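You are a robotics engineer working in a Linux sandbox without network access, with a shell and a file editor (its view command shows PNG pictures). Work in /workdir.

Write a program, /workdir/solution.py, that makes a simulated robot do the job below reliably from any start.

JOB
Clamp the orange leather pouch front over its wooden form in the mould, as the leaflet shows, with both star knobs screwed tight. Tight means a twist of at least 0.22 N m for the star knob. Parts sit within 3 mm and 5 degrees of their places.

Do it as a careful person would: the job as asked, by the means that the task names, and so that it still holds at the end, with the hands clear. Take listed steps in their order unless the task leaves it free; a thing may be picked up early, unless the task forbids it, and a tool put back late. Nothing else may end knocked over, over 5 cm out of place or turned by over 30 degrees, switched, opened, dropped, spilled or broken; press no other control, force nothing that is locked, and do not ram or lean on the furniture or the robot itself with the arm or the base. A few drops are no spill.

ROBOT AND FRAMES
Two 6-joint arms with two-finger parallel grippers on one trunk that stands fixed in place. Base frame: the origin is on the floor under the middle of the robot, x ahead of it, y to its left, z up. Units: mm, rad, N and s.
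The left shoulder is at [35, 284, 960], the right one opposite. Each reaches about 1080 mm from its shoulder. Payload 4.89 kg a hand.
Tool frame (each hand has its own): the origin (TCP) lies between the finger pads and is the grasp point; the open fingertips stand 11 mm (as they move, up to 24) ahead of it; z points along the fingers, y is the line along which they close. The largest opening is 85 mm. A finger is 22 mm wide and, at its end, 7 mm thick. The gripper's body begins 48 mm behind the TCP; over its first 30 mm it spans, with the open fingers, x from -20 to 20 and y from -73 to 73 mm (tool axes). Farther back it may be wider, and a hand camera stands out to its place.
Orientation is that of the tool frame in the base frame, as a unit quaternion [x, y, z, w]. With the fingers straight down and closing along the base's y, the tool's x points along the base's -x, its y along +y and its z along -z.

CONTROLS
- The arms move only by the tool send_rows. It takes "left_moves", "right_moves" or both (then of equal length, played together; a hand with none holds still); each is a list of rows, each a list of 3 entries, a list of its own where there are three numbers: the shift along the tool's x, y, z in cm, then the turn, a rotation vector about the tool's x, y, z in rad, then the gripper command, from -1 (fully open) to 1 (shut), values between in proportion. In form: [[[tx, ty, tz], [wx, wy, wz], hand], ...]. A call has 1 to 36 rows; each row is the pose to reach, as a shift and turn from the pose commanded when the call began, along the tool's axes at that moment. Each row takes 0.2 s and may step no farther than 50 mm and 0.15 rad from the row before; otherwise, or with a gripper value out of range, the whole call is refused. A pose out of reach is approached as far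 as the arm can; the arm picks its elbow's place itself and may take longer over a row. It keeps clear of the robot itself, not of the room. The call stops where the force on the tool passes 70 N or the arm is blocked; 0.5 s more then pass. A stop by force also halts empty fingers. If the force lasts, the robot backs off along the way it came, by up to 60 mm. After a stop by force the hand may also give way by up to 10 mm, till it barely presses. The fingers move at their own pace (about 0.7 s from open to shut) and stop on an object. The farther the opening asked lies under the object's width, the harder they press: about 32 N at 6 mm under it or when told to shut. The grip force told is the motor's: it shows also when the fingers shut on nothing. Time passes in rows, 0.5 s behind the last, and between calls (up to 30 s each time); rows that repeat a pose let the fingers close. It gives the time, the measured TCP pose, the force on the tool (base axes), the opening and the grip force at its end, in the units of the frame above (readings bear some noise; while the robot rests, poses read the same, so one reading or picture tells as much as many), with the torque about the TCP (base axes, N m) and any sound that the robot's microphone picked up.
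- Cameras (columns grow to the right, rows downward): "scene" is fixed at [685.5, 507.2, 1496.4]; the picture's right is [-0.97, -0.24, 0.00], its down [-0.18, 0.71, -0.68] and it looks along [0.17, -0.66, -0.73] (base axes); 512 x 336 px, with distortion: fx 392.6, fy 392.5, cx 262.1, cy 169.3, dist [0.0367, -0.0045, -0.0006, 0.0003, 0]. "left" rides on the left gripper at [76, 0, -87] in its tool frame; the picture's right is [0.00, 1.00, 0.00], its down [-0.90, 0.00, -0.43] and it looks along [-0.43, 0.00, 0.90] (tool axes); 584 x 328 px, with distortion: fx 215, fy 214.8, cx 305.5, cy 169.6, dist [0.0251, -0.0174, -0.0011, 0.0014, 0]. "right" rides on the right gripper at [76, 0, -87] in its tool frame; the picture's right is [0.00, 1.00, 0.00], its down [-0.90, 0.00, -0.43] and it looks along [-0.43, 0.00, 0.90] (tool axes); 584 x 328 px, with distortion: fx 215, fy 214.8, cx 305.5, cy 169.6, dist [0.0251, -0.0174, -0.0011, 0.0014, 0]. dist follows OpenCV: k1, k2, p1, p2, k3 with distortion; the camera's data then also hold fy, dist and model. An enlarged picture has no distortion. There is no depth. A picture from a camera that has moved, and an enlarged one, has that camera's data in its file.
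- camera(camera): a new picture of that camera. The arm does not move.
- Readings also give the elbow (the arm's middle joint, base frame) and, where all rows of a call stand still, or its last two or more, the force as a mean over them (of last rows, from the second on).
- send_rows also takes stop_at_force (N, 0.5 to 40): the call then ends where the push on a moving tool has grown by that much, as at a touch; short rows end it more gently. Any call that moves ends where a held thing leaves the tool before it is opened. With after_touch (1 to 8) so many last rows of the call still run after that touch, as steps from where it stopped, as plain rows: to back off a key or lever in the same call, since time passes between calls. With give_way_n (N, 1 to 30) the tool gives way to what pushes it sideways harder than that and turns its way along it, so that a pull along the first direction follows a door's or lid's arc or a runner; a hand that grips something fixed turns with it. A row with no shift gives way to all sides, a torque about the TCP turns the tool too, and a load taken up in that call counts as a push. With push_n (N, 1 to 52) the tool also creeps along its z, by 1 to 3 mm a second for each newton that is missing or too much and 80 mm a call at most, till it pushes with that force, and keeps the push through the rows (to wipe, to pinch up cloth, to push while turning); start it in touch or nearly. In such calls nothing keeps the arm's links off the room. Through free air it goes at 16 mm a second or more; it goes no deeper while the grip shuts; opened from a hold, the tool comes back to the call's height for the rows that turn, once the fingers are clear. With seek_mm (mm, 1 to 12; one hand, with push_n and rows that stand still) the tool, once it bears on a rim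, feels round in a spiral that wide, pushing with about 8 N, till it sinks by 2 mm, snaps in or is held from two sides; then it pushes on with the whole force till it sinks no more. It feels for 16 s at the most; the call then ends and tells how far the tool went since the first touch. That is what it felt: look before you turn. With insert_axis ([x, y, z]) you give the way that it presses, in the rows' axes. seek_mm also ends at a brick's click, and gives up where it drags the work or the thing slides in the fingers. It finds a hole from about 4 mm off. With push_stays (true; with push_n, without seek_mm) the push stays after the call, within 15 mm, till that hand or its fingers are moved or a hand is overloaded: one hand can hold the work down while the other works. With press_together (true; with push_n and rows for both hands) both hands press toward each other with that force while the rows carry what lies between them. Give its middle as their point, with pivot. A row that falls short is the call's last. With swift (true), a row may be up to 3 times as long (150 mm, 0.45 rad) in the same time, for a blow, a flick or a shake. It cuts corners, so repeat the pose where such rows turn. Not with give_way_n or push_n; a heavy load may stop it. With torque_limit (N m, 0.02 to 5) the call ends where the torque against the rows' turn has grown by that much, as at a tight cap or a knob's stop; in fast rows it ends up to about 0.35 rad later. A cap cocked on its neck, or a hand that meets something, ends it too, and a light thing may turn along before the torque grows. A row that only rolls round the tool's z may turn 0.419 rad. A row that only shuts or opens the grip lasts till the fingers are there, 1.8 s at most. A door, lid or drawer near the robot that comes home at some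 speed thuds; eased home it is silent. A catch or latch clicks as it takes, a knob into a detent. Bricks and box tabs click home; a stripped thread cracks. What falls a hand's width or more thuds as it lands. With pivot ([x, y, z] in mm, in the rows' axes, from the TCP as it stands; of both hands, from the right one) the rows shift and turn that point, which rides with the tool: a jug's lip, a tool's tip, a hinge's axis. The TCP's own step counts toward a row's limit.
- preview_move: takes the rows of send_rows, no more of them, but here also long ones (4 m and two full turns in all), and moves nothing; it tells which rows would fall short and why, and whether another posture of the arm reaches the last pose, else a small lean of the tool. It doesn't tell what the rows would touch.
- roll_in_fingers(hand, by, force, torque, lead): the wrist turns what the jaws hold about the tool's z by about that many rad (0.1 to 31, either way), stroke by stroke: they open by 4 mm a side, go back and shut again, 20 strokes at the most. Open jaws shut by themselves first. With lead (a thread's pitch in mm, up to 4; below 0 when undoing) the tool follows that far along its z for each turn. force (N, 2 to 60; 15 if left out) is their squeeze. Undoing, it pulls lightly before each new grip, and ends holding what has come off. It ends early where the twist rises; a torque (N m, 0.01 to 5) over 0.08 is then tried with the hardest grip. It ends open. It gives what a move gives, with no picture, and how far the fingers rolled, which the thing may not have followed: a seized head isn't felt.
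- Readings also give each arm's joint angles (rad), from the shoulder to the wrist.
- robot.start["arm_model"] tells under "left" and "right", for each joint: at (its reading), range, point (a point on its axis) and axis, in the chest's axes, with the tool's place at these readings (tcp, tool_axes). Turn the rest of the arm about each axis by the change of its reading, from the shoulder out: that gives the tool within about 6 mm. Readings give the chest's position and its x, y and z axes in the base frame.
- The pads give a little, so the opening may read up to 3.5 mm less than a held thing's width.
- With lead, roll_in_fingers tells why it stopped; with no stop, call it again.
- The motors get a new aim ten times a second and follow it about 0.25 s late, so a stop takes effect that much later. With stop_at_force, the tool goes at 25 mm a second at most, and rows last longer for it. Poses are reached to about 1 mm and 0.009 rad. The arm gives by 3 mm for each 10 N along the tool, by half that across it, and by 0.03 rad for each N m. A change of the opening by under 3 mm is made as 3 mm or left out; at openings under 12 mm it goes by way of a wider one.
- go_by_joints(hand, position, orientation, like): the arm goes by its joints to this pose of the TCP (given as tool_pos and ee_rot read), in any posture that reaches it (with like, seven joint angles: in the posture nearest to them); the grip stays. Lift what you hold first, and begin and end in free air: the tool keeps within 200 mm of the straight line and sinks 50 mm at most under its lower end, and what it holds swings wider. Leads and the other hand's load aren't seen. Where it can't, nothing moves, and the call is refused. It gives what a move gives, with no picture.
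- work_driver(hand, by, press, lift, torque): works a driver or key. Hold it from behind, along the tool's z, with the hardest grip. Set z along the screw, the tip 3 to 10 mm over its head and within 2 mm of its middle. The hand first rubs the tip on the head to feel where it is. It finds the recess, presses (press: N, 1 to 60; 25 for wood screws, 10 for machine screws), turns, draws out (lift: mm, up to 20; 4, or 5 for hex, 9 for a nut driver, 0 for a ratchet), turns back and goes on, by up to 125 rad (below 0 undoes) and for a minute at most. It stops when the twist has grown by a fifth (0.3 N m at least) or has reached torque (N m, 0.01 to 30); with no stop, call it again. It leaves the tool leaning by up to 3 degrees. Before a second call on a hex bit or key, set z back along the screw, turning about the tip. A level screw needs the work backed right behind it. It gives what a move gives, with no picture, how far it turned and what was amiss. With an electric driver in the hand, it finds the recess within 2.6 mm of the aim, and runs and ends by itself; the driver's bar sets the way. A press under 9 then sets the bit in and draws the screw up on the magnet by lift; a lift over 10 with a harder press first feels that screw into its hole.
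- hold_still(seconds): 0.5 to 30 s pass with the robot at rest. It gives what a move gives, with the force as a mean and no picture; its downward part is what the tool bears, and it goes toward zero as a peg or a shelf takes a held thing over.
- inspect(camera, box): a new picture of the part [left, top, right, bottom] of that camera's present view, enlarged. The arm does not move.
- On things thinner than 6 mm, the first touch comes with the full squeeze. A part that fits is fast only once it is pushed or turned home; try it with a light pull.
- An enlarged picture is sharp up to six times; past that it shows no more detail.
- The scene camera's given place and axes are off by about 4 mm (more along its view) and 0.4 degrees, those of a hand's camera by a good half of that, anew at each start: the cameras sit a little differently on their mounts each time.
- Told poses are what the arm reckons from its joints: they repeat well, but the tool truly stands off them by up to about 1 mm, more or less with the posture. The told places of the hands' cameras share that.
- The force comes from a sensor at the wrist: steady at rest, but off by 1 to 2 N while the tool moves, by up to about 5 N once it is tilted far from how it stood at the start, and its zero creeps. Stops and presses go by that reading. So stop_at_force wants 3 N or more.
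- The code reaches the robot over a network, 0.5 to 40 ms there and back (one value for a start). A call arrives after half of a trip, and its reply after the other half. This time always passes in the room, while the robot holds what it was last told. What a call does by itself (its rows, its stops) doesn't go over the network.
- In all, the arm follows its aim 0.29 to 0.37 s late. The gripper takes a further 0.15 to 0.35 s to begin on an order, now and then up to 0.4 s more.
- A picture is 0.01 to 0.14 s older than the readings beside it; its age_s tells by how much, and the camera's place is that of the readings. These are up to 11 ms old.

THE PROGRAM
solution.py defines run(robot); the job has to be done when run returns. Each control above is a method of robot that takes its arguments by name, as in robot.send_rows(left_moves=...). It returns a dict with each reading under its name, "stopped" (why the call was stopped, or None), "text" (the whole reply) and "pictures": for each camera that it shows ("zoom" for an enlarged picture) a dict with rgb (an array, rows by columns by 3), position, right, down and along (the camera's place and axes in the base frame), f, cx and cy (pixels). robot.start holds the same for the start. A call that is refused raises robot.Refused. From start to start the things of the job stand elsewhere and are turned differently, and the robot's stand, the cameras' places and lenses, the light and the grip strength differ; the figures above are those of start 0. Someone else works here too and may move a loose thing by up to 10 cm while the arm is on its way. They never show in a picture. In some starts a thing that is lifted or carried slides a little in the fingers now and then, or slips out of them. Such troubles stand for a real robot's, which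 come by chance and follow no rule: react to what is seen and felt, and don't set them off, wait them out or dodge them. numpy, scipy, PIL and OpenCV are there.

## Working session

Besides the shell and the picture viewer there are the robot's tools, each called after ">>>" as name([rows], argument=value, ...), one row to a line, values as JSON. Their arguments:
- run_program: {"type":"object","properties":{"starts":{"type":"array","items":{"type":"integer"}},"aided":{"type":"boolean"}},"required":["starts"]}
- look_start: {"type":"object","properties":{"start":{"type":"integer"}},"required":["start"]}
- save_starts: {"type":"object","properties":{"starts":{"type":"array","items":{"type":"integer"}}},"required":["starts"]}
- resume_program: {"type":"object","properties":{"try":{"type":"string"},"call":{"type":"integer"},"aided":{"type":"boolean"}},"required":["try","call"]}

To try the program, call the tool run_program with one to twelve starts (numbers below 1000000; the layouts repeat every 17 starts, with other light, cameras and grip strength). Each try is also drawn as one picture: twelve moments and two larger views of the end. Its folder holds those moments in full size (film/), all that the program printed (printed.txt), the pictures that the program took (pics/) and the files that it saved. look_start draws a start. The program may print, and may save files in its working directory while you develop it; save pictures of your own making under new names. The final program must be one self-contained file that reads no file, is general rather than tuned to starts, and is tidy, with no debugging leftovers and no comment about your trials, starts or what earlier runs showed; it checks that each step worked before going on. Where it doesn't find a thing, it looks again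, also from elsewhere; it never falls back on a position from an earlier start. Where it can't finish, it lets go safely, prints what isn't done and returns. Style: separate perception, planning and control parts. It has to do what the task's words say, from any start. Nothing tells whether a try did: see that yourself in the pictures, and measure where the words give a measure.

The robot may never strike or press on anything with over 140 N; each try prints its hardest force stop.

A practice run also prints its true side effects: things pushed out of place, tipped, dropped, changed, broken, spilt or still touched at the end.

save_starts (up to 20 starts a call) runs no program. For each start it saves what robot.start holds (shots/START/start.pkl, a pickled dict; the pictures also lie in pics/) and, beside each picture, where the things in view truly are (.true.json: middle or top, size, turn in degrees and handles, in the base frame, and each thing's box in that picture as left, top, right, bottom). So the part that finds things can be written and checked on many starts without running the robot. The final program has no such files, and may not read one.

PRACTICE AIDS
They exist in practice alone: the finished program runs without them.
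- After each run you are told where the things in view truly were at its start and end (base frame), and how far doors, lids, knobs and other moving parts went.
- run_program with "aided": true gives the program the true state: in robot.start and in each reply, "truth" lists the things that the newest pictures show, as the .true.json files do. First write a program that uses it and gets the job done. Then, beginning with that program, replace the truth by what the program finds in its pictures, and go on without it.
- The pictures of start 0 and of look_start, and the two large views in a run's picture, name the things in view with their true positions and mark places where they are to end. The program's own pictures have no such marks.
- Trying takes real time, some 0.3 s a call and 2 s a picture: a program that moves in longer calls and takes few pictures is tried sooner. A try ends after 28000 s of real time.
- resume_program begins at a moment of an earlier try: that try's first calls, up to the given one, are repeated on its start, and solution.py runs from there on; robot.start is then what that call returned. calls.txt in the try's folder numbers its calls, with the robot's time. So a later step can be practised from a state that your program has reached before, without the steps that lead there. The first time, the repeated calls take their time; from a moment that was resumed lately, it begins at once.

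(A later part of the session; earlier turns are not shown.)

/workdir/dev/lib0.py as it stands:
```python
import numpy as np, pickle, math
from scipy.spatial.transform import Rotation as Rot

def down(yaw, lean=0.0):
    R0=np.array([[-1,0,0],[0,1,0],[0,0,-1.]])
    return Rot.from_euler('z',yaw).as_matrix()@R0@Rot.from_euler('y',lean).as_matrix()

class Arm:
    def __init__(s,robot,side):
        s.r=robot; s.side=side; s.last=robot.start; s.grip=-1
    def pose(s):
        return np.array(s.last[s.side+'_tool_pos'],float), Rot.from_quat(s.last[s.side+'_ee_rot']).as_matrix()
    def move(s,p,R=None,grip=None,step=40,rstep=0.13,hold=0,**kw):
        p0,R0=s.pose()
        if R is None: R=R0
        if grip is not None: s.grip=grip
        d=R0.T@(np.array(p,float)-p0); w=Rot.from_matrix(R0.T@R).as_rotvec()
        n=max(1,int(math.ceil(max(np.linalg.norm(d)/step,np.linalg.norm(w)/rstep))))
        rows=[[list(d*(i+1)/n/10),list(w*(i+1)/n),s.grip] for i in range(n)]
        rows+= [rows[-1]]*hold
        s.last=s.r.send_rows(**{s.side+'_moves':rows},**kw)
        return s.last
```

```bash
cd /workdir; ls -R runs/002_start0; cat runs/002_start0/calls.txt; head -c 5000 runs/002_start0/printed.txt
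```

```text
runs/002_start0:
calls.txt
film
film.png
out.pkl
pics
printed.txt
solution.py

runs/002_start0/film:
00_0s.png
01_0s.png
02_6s.png
03_6s.png
04_6s.png
05_6s.png
06_13s.png
07_13s.png
08_13s.png
09_13s.png
10_14s.png
11_14s.png

runs/002_start0/pics:
000_left.json
000_left.png
000_right.json
000_right.png
000_scene.json
000_scene.png
001_zoom.json
001_zoom.png
003_left.json
003_left.png
004_zoom.json
004_zoom.png
006_left.json
006_left.png
007_zoom.json
007_zoom.png
010_left.json
010_left.png
011_zoom.json
011_zoom.png
013_left.json
013_left.png
014_zoom.json
014_zoom.png
018_right.json
018_right.png
019_zoom.json
019_zoom.png
021_right.json
021_right.png
022_zoom.json
022_zoom.png
1 0.0 s inspect
2 2.3 s send_rows
3 2.3 s camera
4 2.3 s inspect
5 4.4 s send_rows
6 4.4 s camera
7 4.4 s inspect
8 6.4 s send_rows
9 6.4 s camera
10 6.4 s inspect
11 7.7 s send_rows
12 7.7 s camera
13 7.7 s inspect
14 10.6 s send_rows
15 12.8 s send_rows
16 12.8 s camera
17 12.8 s inspect
18 14.3 s send_rows
19 14.3 s camera
20 14.3 s inspect
[{'name': 'mould base', 'centre': [838.0, -60.0, 775.0], 'size': [220.0, 110.0, 47.0], 'yaw': -38.0, 'tilt': 0, 'foot_top_z': [752.0, 799.0]}, {'name': 'pouch form', 'centre': [796.0, 145.0, 764.0], 'size': [100.0, 46.0, 24.0], 'yaw': -90.0, 'tilt': 0, 'foot_top_z': [752.0, 776.0]}, {'name': 'moulded pouch front', 'centre': [901.0, 146.0, 766.0], 'size': [132.0, 78.0, 28.0], 'yaw': -90.0, 'tilt': 0, 'foot_top_z': [752.0, 780.0]}, {'name': 'clamp frame', 'centre': [803.0, -325.0, 768.0], 'size': [210.0, 100.0, 12.0], 'yaw': -90.0, 'tilt': 0, 'foot_top_z': [762.0, 774.0]}, {'name': 'star knob', 'centre': [908.0, -284.0, 764.0], 'size': [37.0, 37.0, 25.0], 'yaw': -90.0, 'tilt': 0, 'foot_top_z': [752.0, 777.0]}, {'name': 'star knob', 'centre': [928.0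, -373.0, 764.0], 'size': [37.0, 37.0, 25.0], 'yaw': -151.0, 'tilt': 0, 'foot_top_z': [752.0, 777.0]}]
leaf {'zoom': {'position': array([ 685.5,  507.2, 1496.4]), 'right': array([-0.9704, -0.2416,  0.    ]), 'down': array([-0.1761,  0.7074, -0.6845]), 'along': array([ 0.1653, -0.6642, -0.729 ]), 'f': 624.5, 'cx': 411.9, 'cy': 220.3, 'age_s': 0.033, 'rgb': (333, 512, 3)}}
clock: 2.3
left_tool_pos: [779.1, -39.6, 1000.1]
left_ee_rot: [0.0, 0.901, 0.001, 0.433]
left_ft_force: [0.7, 0.8, -0.5]
left_wrist_torque: [-0.04, -0.01, -0.06]
left_finger_gap: 85.2
left_grasp_force: 0.1
left_joint angles: [0.522, 0.73, 0.0, 1.374, 2.929, 1.972, 0.346]
left_elbow: [302.2, 273.0, 1277.0]
right_tool_pos: [590.1, -311.4, 1083.6]
right_ee_rot: [0.001, 1.0, 0.0, 0.0]
right_ft_force: [0.1, 0.0, 0.2]
right_wrist_torque: [-0.02, 0.02, 0.01]
right_finger_gap: 85.2
right_grasp_force: 0.1
right_joint angles: [-0.049, 0.086, 0.0, 1.632, 1.719, 1.571, -0.047]
right_elbow: [96.8, -415.0, 1382.9]
left joints allow a turn about the tool's z of: [3.316, -2.618]
chest position: [0.0, -0.0, 960.0]
chest axes: [[1.0, -0.0001, 0.0], [0.0001, 1.0, 0.0001], [0.0, -0.0001, 1.0]]
dict_keys(['stopped', 'text', 'clock', 'left_tool_pos', 'left_ee_rot', 'left_ft_force', 'left_wrist_torque', 'left_finger_gap', 'left_grasp_force', 'left_joint angles', 'left_elbow', 'right_tool_pos', 'right_ee_rot', 'right_ft_force', 'right_wrist_torque', 'right_finger_gap', 'right_grasp_force', 'right_joint angles', 'right_elbow', "left joints allow a turn about the tool's z of", 'chest position', 'chest axes', 'truth', 'pictures'])
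dict_keys([])
leaf1 {'left': {'position': array([663.3, -39.4, 995.2]), 'right': array([-0.0017,  1.    ,  0.0014]), 'down': array([ 0.2273, -0.001 ,  0.9738]), 'along': array([ 0.9738,  0.002 , -0.2273]), 'f': 215.0, 'cx': 305.5, 'cy': 169.6, 'fy': 214.8, 'dist': array([ 0.0251, -0.0174, -0.0011,  0.0014,  0.    ]), 'model': 'radial', 'age_s': 0.035, 'rgb': (328, 584, 3)}}
leaf2 {'zoom': {'position': array([663.3, -39.4, 995.2]), 'right': array([-0.0017,  1.    ,  0.0014]), 'down': array([ 0.2273, -0.001 ,  0.9738]), 'along': array([ 0.9738,  0.002 , -0.2273]), 'f': 353.1, 'cx': 293.3, 'cy': 178.9, 'age_s': 0.035, 'rgb': (327, 584, 3)}}
mould base {'left': {'position': array([757.6, -59.5, 992.3]), 'right': array([-0.0032,  1.    , -0.002 ]), 'down': array([0.8847, 0.0038, 0.4661]), 'along': array([ 4.661e-01, -2.000e-04, -8.848e-01]), 'f': 215.0, 'cx': 305.5, 'cy': 169.6, 'fy': 214.8, 'dist': array([ 0.0251, -0.0174, -0.0011,  0.0014,  0.    ]), 'model': 'radial', 'age_s': 0.049, 'rgb': (328, 584, 3)}}
mould basez {'zoom': {'position': array([757.6, -59.5, 992.1]), 'right': array([-0.0032,  1.    , -0.0019]), 'down': array([0.8849, 0.0038, 0.4659]), 'along': array([ 4.659e-01, -2.000e-04, -8.849e-01]), 'f': 441.5, 'cx': 293.3, 'cy': 223.7, 'age_s': 0.026, 'rgb': (327, 584, 3)}}
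pouch form {'left': {'position': array([719.4, 146.7, 931.1]), 'right': array([ 0.0071,  1.    , -0.0035]), 'down': array([ 0.9035, -0.0049,  0.4286]), 'along': array([ 0.4286, -0.0063, -0.9035]), 'f': 215.0, 'cx': 305.5, 'cy': 169.6, 'fy': 214.8, 'dist': array([ 0.0251, -0.0174, -0.0011,  0.0014,  0.    ]), 'model': 'radial', 'age_s': 0.03, 'rgb': (328, 584, 3)}}
pouch formz {'zoom': {'position': array([719.4, 146.8, 931.1]), 'right': array([ 0.0071,  1.    , -0.0034]), 'down': array([ 0.9035, -0.005 ,  0.4285]), 'along': array([ 0.4286, -0.0062, -0.9035]), 'f': 441.5, 'cx': 293.3, 'cy': 223.7, 'age_s': 0.04, 'rgb': (327, 584, 3)}}
moulded pouch front {'left': {'position': array([825.5, 145.6, 942.7]), 'right': array([-8.0e-04,  1.0e+00, -1.2e-03]), 'down': array([0.9046, 0.0012, 0.4263]), 'along': array([ 4.263e-01, -8.000e-04, -9.046e-01]), 'f': 215.0, 'cx': 305.5, 'cy': 169.6, 'fy': 214.8, 'dist': array([ 0.0251, -0.0174, -0.0011,  0.0014,  0.    ]), 'model': 'radial', 'age_s': 0.054, 'rgb': (328, 584, 3)}}
moulded pouch frontz {'zoom': {'position': array([825.5, 145.6, 942.6]), 'right': array([-8.0e-04,  1.0e+00, -1.2e-03]), 'down': array([0.9045, 0.0012, 0.4264]), 'along': array([ 4.264e-01, -8.000e-04, -9.045e-01]), 'f': 441.5, 'cx': 293.3, 'cy': 223.7, 'age_s': 0.031, 'rgb': (327, 584, 3)}}
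clamp frame {'right': {'p
```

View /workdir/runs/002_start0/film.png

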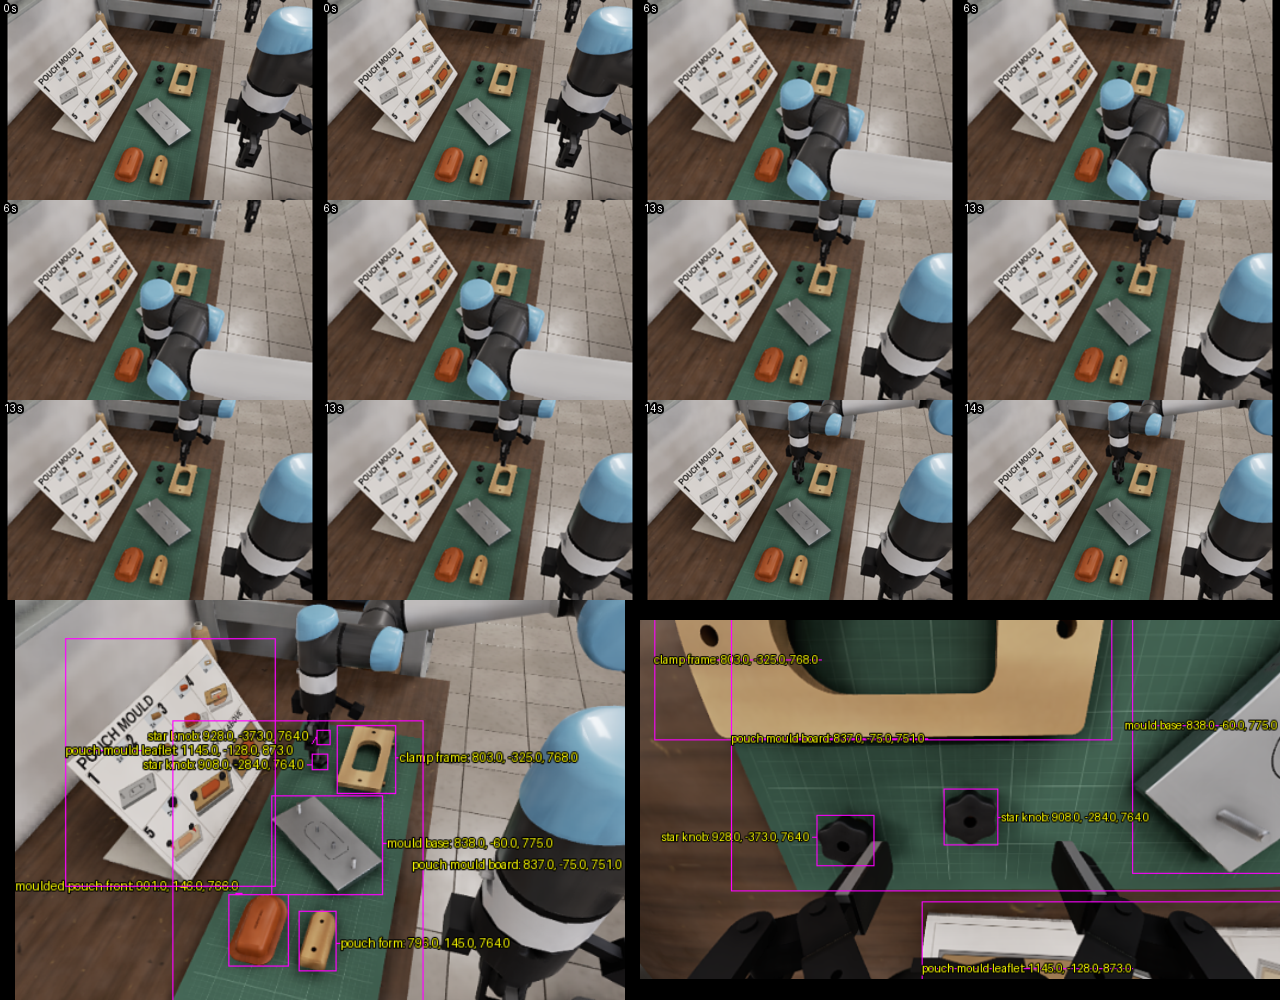

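```bash
cd /workdir; cat > dev/mont.py <<'EOF'
import sys
from PIL import Image
def mont(files,out,cols=2,scale=1.0):
    ims=[Image.open(f).convert('RGB') if isinstance(f,str) else Image.fromarray(f) for f in files]
    ims=[i.resize((int(i.width*scale),int(i.height*scale)),Image.LANCZOS) for i in ims]
    w=max(i.width for i in ims);h=max(i.height for i in ims)
    rows=(len(ims)+cols-1)//cols
    M=Image.new('RGB',(w*cols,h*rows))
    for k,i in enumerate(ims): M.paste(i,((k%cols)*w,(k//cols)*h))
    M.save(out)
if __name__=='__main__':
    mont(sys.argv[4:],sys.argv[1],int(sys.argv[2]),float(sys.argv[3]))
EOF
P=runs/002_start0/pics; python3 dev/mont.py /tmp/a.png 1 2.2 $P/004_zoom.png $P/001_zoom.png;  python3 dev/mont.py /tmp/b.png 2 1.4 $P/006_left.png $P/007_zoom.png $P/010_left.png $P/011_zoom.png $P/013_left.png $P/014_zoom.png;  python3 dev/mont.py /tmp/c.png 2 1.4 $P/018_right.png $P/019_zoom.png $P/021_right.png $P/022_zoom.png
```

```text
(no output)
```

View /tmp/a.png

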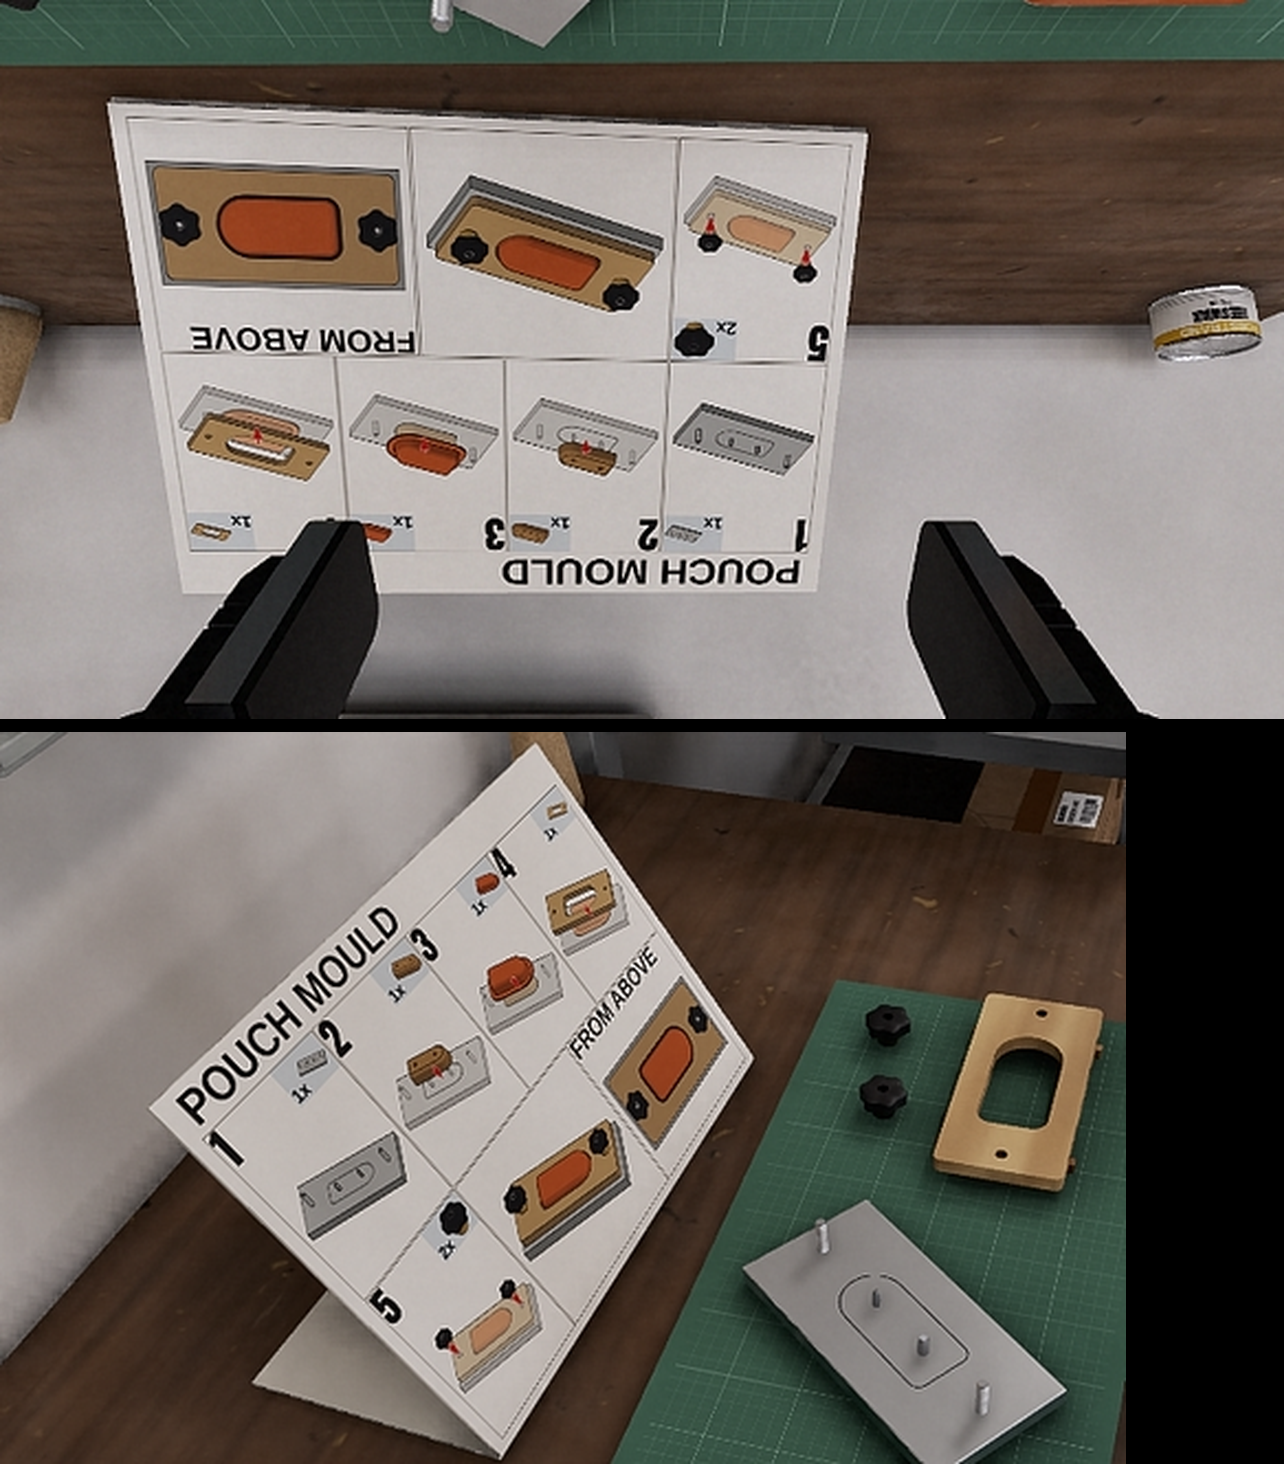

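View /tmp/b.png

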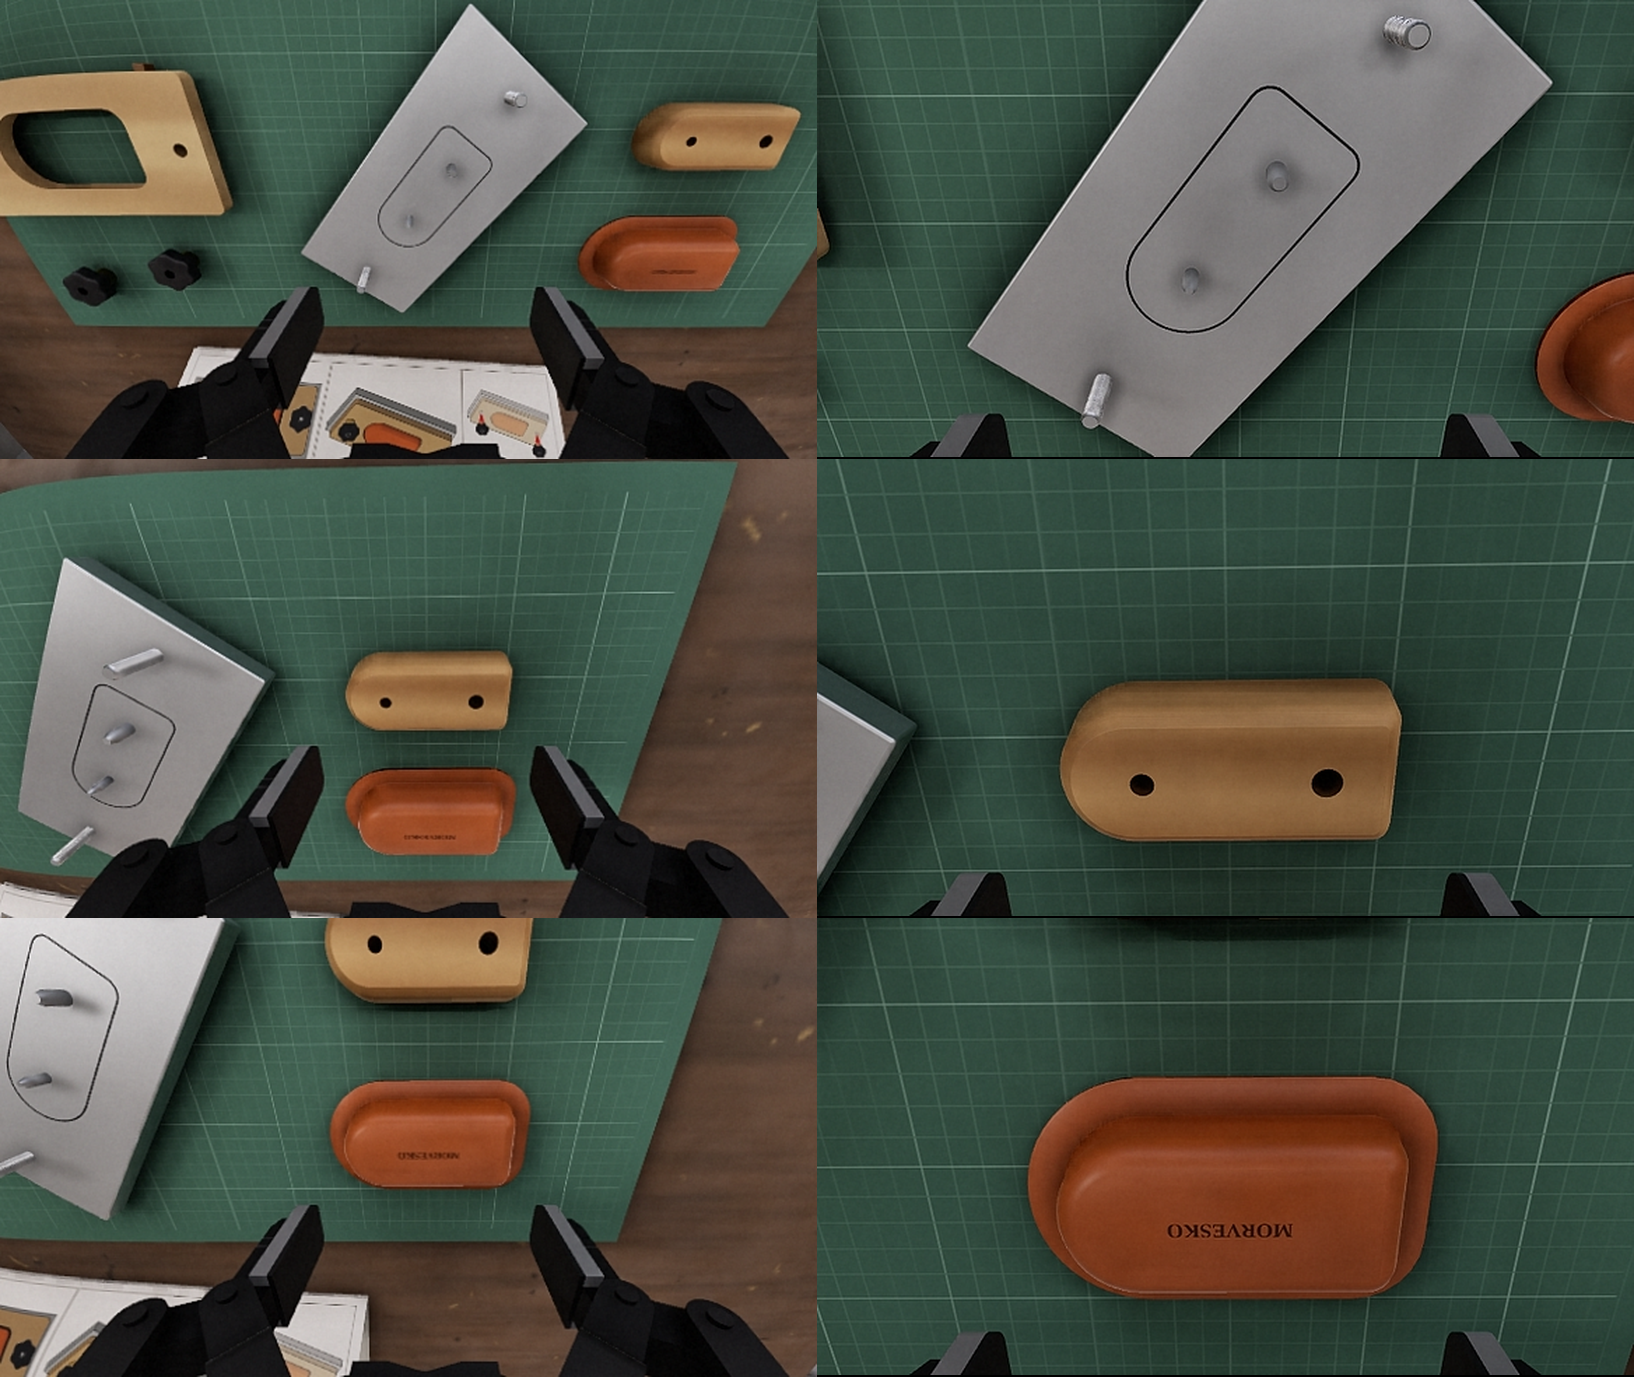

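View /tmp/c.png

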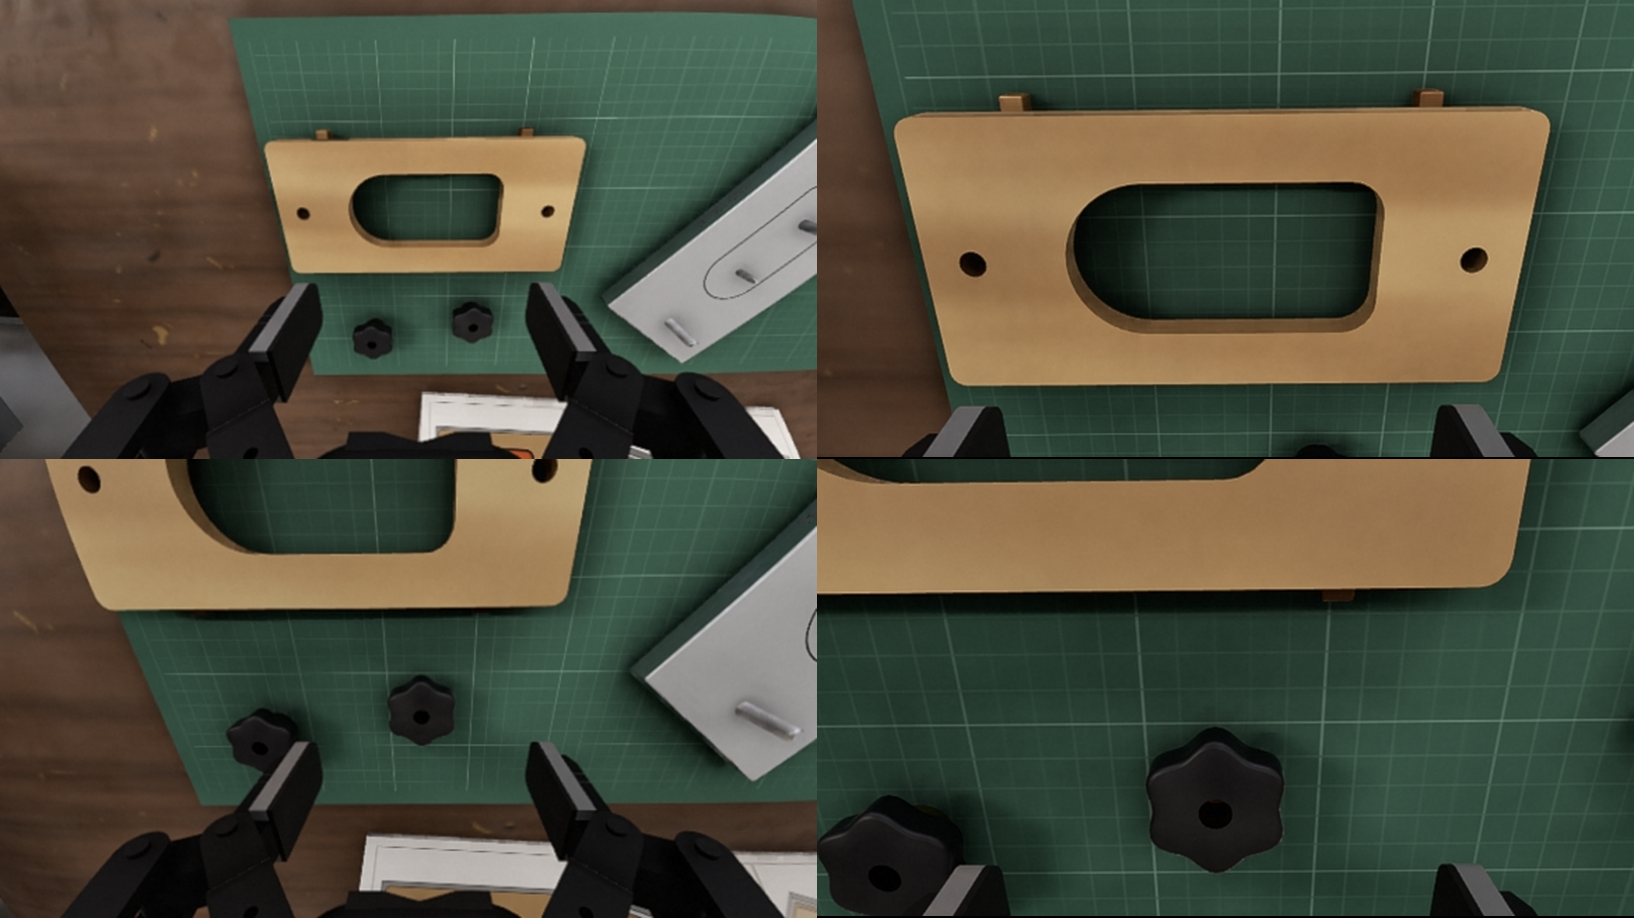

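```bash
cd /workdir; cat > dev/reach.py <<'EOF'
import numpy as np, pickle, json
from scipy.spatial.transform import Rotation as Rot
d=pickle.load(open('shots/0/start.pkl','rb'))
for side in ('left','right'):
    m=d['arm_model'][side]; P=np.array(m['point']); A=np.array(m['axis'])
    def perp(v,a): return v-a*(v@a)
    a=A[1]
    print(side,'upper',np.linalg.norm(perp(P[3]-P[1],a)),'fore',np.linalg.norm(perp(P[4]-P[3],a)),'d4',(P[5]-P[0])@a,'d5',np.linalg.norm(perp(P[6]-P[5],A[6])),'down',P[5][2]-m['tcp'][2])
def dist(p): return [int(np.hypot(p[0]-60,p[1]-y)) for y in (420,-420)]
for z in (765,800,850,900,950,1000):
    h=z+242-960
    print(z,[int(np.hypot(np.sqrt(L*L-h*h)+100,127)) for L in (817,808,800)])
for s in range(17):
    t=json.load(open(f'shots/{s}/pics/000_scene.true.json'))['things']
    b=t[0]; u=np.array([np.cos(np.radians(b['yaw'])),np.sin(np.radians(b['yaw'])),0]); c=np.array(b['centre'])
    print(s,'base',dist(c),'studs',dist(c+85*u),dist(c-85*u),*[(x['name'][-5:],dist(x['centre'])) for x in t[1:6]])
EOF
python3 dev/reach.py
```

```text
left upper 424.9794621267732 fore 392.023467424399 d4 -134.05079 d5 100.00866975142665 down 241.89999999999998
right upper 424.9752164854763 fore 391.93669104736 d4 134.00437999999997 d5 99.92631475345725 down 242.00000000000003
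765 [924, 915, 907]
800 [921, 912, 904]
850 [915, 906, 898]
900 [905, 896, 888]
950 [892, 883, 874]
1000 [876, 866, 858]
0 base [914, 857] studs [998, 899] [829, 821] (' form', [785, 927]) ('front', [884, 1013]) ('frame', [1052, 749]) (' knob', [1102, 858]) (' knob', [1175, 869])
1 base [982, 801] studs [1030, 772] [939, 837] (' form', [711, 812]) ('front', [805, 896]) ('frame', [1020, 637]) (' knob', [1060, 745]) (' knob', [1110, 745])
2 base [897, 761] studs [935, 715] [866, 814] (' form', [801, 892]) ('front', [898, 980]) ('frame', [1085, 737]) (' knob', [1132, 844]) (' knob', [1187, 841])
3 base [838, 798] studs [911, 874] [769, 725] (' form', [740, 885]) ('front', [839, 969]) ('frame', [1019, 695]) (' knob', [1065, 805]) (' knob', [1108, 804])
4 base [754, 727] studs [673, 726] [836, 738] (' form', [674, 877]) ('front', [783, 956]) ('frame', [957, 656]) (' knob', [1005, 767]) (' knob', [1059, 753])
5 base [821, 825] studs [738, 772] [904, 883] (' form', [760, 977]) ('front', [890, 1081]) ('frame', [989, 753]) (' knob', [1046, 865]) (' knob', [1100, 866])
6 base [707, 700] studs [644, 738] [774, 671] (' form', [624, 843]) ('front', [722, 919]) ('frame', [911, 602]) (' knob', [954, 714]) (' knob', [1011, 698])
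7 base [986, 840] studs [1037, 816] [940, 872] (' form', [822, 884]) ('front', [918, 973]) ('frame', [1110, 741]) (' knob', [1160, 844]) (' knob', [1227, 849])
8 base [833, 774] studs [792, 821] [881, 734] (' form', [749, 926]) ('front', [833, 988]) ('frame', [995, 696]) (' knob', [1062, 819]) (' knob', [1097, 793])
9 base [877, 742] studs [910, 688] [852, 802] (' form', [667, 774]) ('front', [760, 856]) ('frame', [990, 587]) (' knob', [1025, 695]) (' knob', [1076, 685])
10 base [762, 676] studs [841, 675] [684, 687] (' form', [652, 807]) ('front', [748, 887]) ('frame', [963, 602]) (' knob', [1001, 712]) (' knob', [1050, 715])
11 base [874, 801] studs [958, 858] [790, 748] (' form', [745, 884]) ('front', [843, 968]) ('frame', [1026, 700]) (' knob', [1072, 809]) (' knob', [1127, 801])
12 base [860, 911] studs [823, 955] [903, 874] (' form', [643, 951]) ('front', [759, 1027]) ('frame', [872, 680]) (' knob', [927, 792]) (' knob', [1000, 778])
13 base [847, 799] studs [804, 843] [895, 762] (' form', [782, 922]) ('front', [881, 1007]) ('frame', [1049, 741]) (' knob', [1099, 851]) (' knob', [1152, 842])
14 base [895, 778] studs [898, 705] [901, 853] (' form', [701, 791]) ('front', [812, 899]) ('frame', [1027, 634]) (' knob', [1063, 741]) (' knob', [1123, 740])
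15 base [814, 753] studs [860, 837] [775, 668] (' form', [678, 870]) ('front', [807, 963]) ('frame', [951, 642]) (' knob', [997, 754]) (' knob', [1065, 755])
16 base [888, 705] studs [951, 786] [829, 625] (' form', [740, 857]) ('front', [851, 938]) ('frame', [1052, 687]) (' knob', [1095, 795]) (' knob', [1152, 791])
```

```bash
cd /workdir; cat >> dev/lib0.py <<'EOF'

def proj(pic,P):
    P=np.atleast_2d(P)-pic['position']
    x=P@pic['right'];y=P@pic['down'];z=P@pic['along']
    return np.stack([pic['cx']+pic['f']*x/z,pic['cy']+pic['f']*y/z],1)
CAM_P=np.array([76,0,-87.]); CAM_R=np.array([[0,1,0],[-0.903,0,-0.429],[-0.429,0,0.903]])
def camof(arm):
    p,R=arm.pose()
    return dict(position=p+R@CAM_P,right=R@CAM_R[0],down=R@CAM_R[1],along=R@CAM_R[2],f=215.,cx=305.5,cy=169.6)
def zoom(arm,pts):
    uv=proj(camof(arm),pts); lo=uv.min(0);hi=uv.max(0)
    box=[int(max(0,lo[0])),int(max(0,lo[1])),int(min(584,hi[0])),int(min(328,hi[1]))]
    r=arm.r.inspect(camera=arm.side,box=box)
    z=r['pictures']['zoom']; z['tool']=(np.array(r[arm.side+'_tool_pos']),np.array(r[arm.side+'_ee_rot'])); z['box']=box; z['side']=arm.side
    return z
def corners(t,m=6):
    R=Rot.from_euler('z',t['yaw'],degrees=True).as_matrix(); h=np.array(t['size'])/2+[m,m,0]
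    return np.array([t['centre']+R@(h*[a,b,c]) for a in (-1,1) for b in (-1,1) for c in (-1,1)])
EOF
cat dev/lib0.py > solution.py; cat >> solution.py <<'EOF'

def run(robot):
    T={}
    for t in robot.start['truth']: T.setdefault(t['name'],[]).append(t)
    L=Arm(robot,'left'); Rr=Arm(robot,'right')
    out={}
    def views(arm,name,h,yaws,side=()):
        t=T[name][0]; c=np.array(t['centre'])
        for k,y in enumerate(yaws):
            R=down(y)
            arm.move(c+[0,0,h]-R[:,0]*(25 if k%2 else 55),R,hold=2)
            out.setdefault(name,[]).append(zoom(arm,corners(t)))
        for y,lean in side:
            R=down(y,lean)
            cam=c-R@CAM_R[2]*230
            p=cam-R@CAM_P
            print(name,'side',p)
            arm.move(c+[0,0,170],down(y)); arm.move(p,R,hold=2)
            out.setdefault(name,[]).append(zoom(arm,corners(t)))
            arm.move(c+[0,0,170],down(y))
    Rr.move([500,-450,1000],down(0))
    views(L,'mould base',110,[-2.2,-0.7,0.9,2.0],[(0,-0.6)])
    # small-step test
    p,R=L.pose()
    for d in ([0.3,0,0],[0.3,0,0],[0,0.3,0],[0,-0.5,0],[0,0,-0.5],[2,0,0],[-2,0,0],[0,0,0],[20,0,0],[0,0,0],[0,0,-20],[0,0,0]):
        p0,_=L.pose(); r=L.move(p0+d); print(d,np.round(L.pose()[0]-p0,2),r['left_ft_force'],r['left_ee_rot'])
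    views(L,'pouch form',60,[-1.6,0,1.2,2.4],[(-0.38,-0.7),(-1.95,-0.7)])
    views(L,'moulded pouch front',70,[1.57,0,-1.57,-2.6],[(0,-0.7),(-1.57,-0.7)])
    L.move([500,450,1000],down(0))
    views(Rr,'clamp frame',110,[-1.57,0,1.57,2.6],[(0,-0.6)])
    views(Rr,'star knob',45,[2.4,1.2,0,-1.2],[(-1.0,-0.75)])
    pickle.dump(out,open('out.pkl','wb'))
EOF
```

```text
(no output)
```

>>> run_program(starts=[4], aided=true)

```text
start 4: the program crashed; ended at 6 s after 3 calls; force stops 0; side effects: none; picture: runs/003_start4/film.png
truly, at the start (base frame, mm): mould base middle [670.0, -24.0, 775.0], turned 127.0 degrees; pouch form middle [693.0, 187.0, 764.0], turned -22.0 degrees; moulded pouch front middle [806.0, 179.0, 766.0], turned -90.0 degrees; clamp frame middle [703.0, -290.0, 768.0], turned -90.0 degrees; star knob middle [809.0, -251.0, 764.0], turned -90.0 degrees; star knob middle [808.0, -331.0, 764.0], turned -90.0 degrees; pouch mould board middle [740.0, -40.0, 751.0], turned -90.0 degrees
truly, at the end (base frame, mm): mould base middle [670.0, -24.0, 775.0], turned 127.0 degrees; pouch form middle [693.0, 187.0, 764.0], turned -22.0 degrees; moulded pouch front middle [806.0, 179.0, 766.0], turned -90.0 degrees; clamp frame middle [703.0, -290.0, 768.0], turned -90.0 degrees; star knob middle [809.0, -251.0, 764.0], turned -90.0 degrees; star knob middle [808.0, -331.0, 764.0], turned -90.0 degrees; pouch mould board middle [740.0, -40.0, 751.0], turned -90.0 degrees; pouch mould leaflet middle [1042.0, -45.0, 873.0], turned -86.0 degrees
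Traceback (most recent call last):
  File "solution.py", line 62, in run
    views(L,'mould base',110,[-2.2,-0.7,0.9,2.0],[(0,-0.6)])
    ~~~~~^^^^^^^^^^^^^^^^^^^^^^^^^^^^^^^^^^^^^^^^^^^^^^^^^^^
  File "solution.py", line 52, in views
    out.setdefault(name,[]).append(zoom(arm,corners(t)))
                                   ~~~~^^^^^^^^^^^^^^^^
  File "solution.py", line 36, in zoom
    z=r['pictures']['zoom']; z['tool']=(np.array(r[arm.side+'_tool_pos']),np.array(r[arm.side+'_ee_rot'])); z['box']=box; z['side']=arm.side
                                                 ~^^^^^^^^^^^^^^^^^^^^^^
KeyError: 'left_tool_pos'
```

```bash
cd /workdir; sed -i "s/z\['tool'\]=(np.array(r\[arm.side+'_tool_pos'\]),np.array(r\[arm.side+'_ee_rot'\]))/z['tool']=arm.pose()/" dev/lib0.py solution.py; grep -n "z\['tool'\]" solution.py
```

```text
36:    z=r['pictures']['zoom']; z['tool']=arm.pose(); z['box']=box; z['side']=arm.side
```

>>> run_program(starts=[4], aided=true)

```text
start 4: the program ran to its end; ended at 134 s after 82 calls; force stops 0; side effects: none; picture: runs/004_start4/film.png
truly, at the start (base frame, mm): mould base middle [670.0, -24.0, 775.0], turned 127.0 degrees; pouch form middle [693.0, 187.0, 764.0], turned -22.0 degrees; moulded pouch front middle [806.0, 179.0, 766.0], turned -90.0 degrees; clamp frame middle [703.0, -290.0, 768.0], turned -90.0 degrees; star knob middle [809.0, -251.0, 764.0], turned -90.0 degrees; star knob middle [808.0, -331.0, 764.0], turned -90.0 degrees; pouch mould board middle [740.0, -40.0, 751.0], turned -90.0 degrees
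truly, at the end (base frame, mm): mould base middle [670.0, -24.0, 775.0], turned 127.0 degrees; pouch form middle [693.0, 187.0, 764.0], turned -22.0 degrees; moulded pouch front middle [806.0, 179.0, 766.0], turned -90.0 degrees; clamp frame middle [703.0, -290.0, 768.0], turned -90.0 degrees; star knob middle [809.0, -251.0, 764.0], turned -90.0 degrees; star knob middle [808.0, -331.0, 764.0], turned -90.0 degrees; pouch mould board middle [740.0, -40.0, 751.0], turned -90.0 degrees; pouch mould leaflet middle [1042.0, -45.0, 873.0], turned -86.0 degrees
mould base side [583.1429415  -24.         861.80931049]
[0.3, 0, 0] [-0.1  0.3 -0.1] [0.0, 0.2, -0.2] [-0.001, 1.0, -0.001, 0.001]
[0.3, 0, 0] [0.9 0.  0. ] [-0.4, -0.4, -0.2] [-0.001, 1.0, -0.001, 0.001]
[0, 0.3, 0] [-0.1  0.   0. ] [-0.2, -0.4, -0.2] [-0.001, 1.0, -0.001, 0.001]
[0, -0.5, 0] [0. 0. 0.] [-0.4, -0.4, -0.2] [-0.001, 1.0, -0.001, 0.001]
[0, 0, -0.5] [0. 0. 0.] [-0.2, -0.3, -0.2] [-0.001, 1.0, -0.001, 0.001]
[2, 0, 0] [ 1.9 -0.1  0. ] [0.0, 0.2, -0.1] [-0.001, 1.0, -0.001, 0.001]
[-2, 0, 0] [-2.   0.1  0.1] [0.0, 0.1, -0.1] [-0.001, 1.0, -0.001, 0.001]
[0, 0, 0] [0.1 0.  0. ] [0.2, 0.1, -0.2] [-0.001, 1.0, -0.001, 0.001]
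[20, 0, 0] [20.  -0.1 -1. ] [-0.2, -0.2, -0.1] [-0.001, 1.0, -0.001, 0.0]
[0, 0, 0] [-0.5  0.3  0.3] [-0.2, 0.5, -0.1] [-0.001, 1.0, -0.001, 0.001]
[0, 0, -20] [  0.2   0.1 -19.9] [-0.1, -0.3, 0.2] [-0.001, 1.0, -0.001, 0.001]
[0, 0, 0] [0.  0.  0.1] [-0.1, 0.0, 0.2] [-0.001, 1.0, -0.001, 0.001]
pouch form side [604.69364657 222.27068094 841.70438861]
pouch form side [728.20034905 275.33441241 841.70438861]
moulded pouch front side [710.91039494 179.         843.70438861]
moulded pouch front side [805.92427761 274.08957491 843.70438861]
clamp frame side [ 616.1429415  -290.          854.80931049]
star knob side [ 755.5887567  -167.8169171   836.85477889]
```

```bash
cd /workdir; cp runs/004_start4/out.pkl dev/geo4.pkl; python3 -c "
import pickle,sys
sys.path.insert(0,'dev')
from mont import mont
o=pickle.load(open('dev/geo4.pkl','rb'))
for k,v in o.items():
    for z in v: print(k,z['box'],z['f'],z['cx'],z['cy'],z['rgb'].shape)
mont([o['mould base'][4]['rgb'],o['star knob'][4]['rgb']]+[z['rgb'] for z in o['pouch form'][4:]+o['moulded pouch front'][4:]],'/tmp/a.png',2,1.4)
"
```

```text
mould base [146, 0, 484, 197] 359.0 277.0 281.3 (327, 584, 3)
mould base [221, 0, 439, 249] 284.6 260.2 222.3 (327, 584, 3)
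mould base [143, 0, 485, 195] 362.5 278.6 284.3 (327, 584, 3)
mould base [172, 0, 387, 248] 285.3 326.3 223.2 (327, 584, 3)
mould base [187, 46, 443, 224] 397.2 275.2 226.6 (327, 584, 3)
pouch form [205, 11, 412, 173] 438.2 286.4 320.2 (327, 584, 3)
pouch form [242, 42, 387, 225] 386.5 276.1 227.6 (327, 584, 3)
pouch form [203, 50, 407, 151] 618.6 293.9 361.0 (327, 584, 3)
pouch form [225, 42, 367, 225] 386.5 309.1 227.6 (327, 584, 3)
pouch form [270, 130, 341, 196] 1065.4 292.1 196.1 (327, 584, 3)
pouch form [245, 145, 366, 189] 1039.6 292.4 176.2 (327, 584, 3)
moulded pouch front [241, 15, 432, 137] 581.6 209.5 414.3 (327, 584, 3)
moulded pouch front [240, 15, 431, 137] 582.6 212.2 414.8 (327, 584, 3)
moulded pouch front [215, 0, 395, 198] 358.4 293.0 279.9 (327, 584, 3)
moulded pouch front [183, 17, 425, 231] 331.0 294.6 232.7 (327, 584, 3)
moulded pouch front [220, 135, 389, 195] 745.4 295.8 179.5 (327, 584, 3)
moulded pouch front [244, 115, 366, 201] 818.8 294.2 207.6 (327, 584, 3)
clamp frame [217, 0, 399, 205] 346.0 288.2 270.2 (327, 584, 3)
clamp frame [166, 60, 446, 184] 451.8 291.7 262.9 (327, 584, 3)
clamp frame [217, 0, 396, 204] 347.7 290.6 271.5 (327, 584, 3)
clamp frame [171, 0, 446, 221] 320.4 288.1 250.6 (327, 584, 3)
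clamp frame [172, 131, 437, 196] 477.1 294.8 177.0 (327, 584, 3)
star knob [242, 35, 369, 167] 537.2 292.1 333.5 (327, 584, 3)
star knob [251, 100, 356, 204] 677.8 298.2 218.7 (327, 584, 3)
star knob [256, 61, 354, 153] 769.9 293.9 386.5 (327, 584, 3)
star knob [253, 100, 359, 204] 677.8 290.6 218.7 (327, 584, 3)
star knob [274, 144, 339, 189] 1562.3 284.9 186.3 (327, 584, 3)
```

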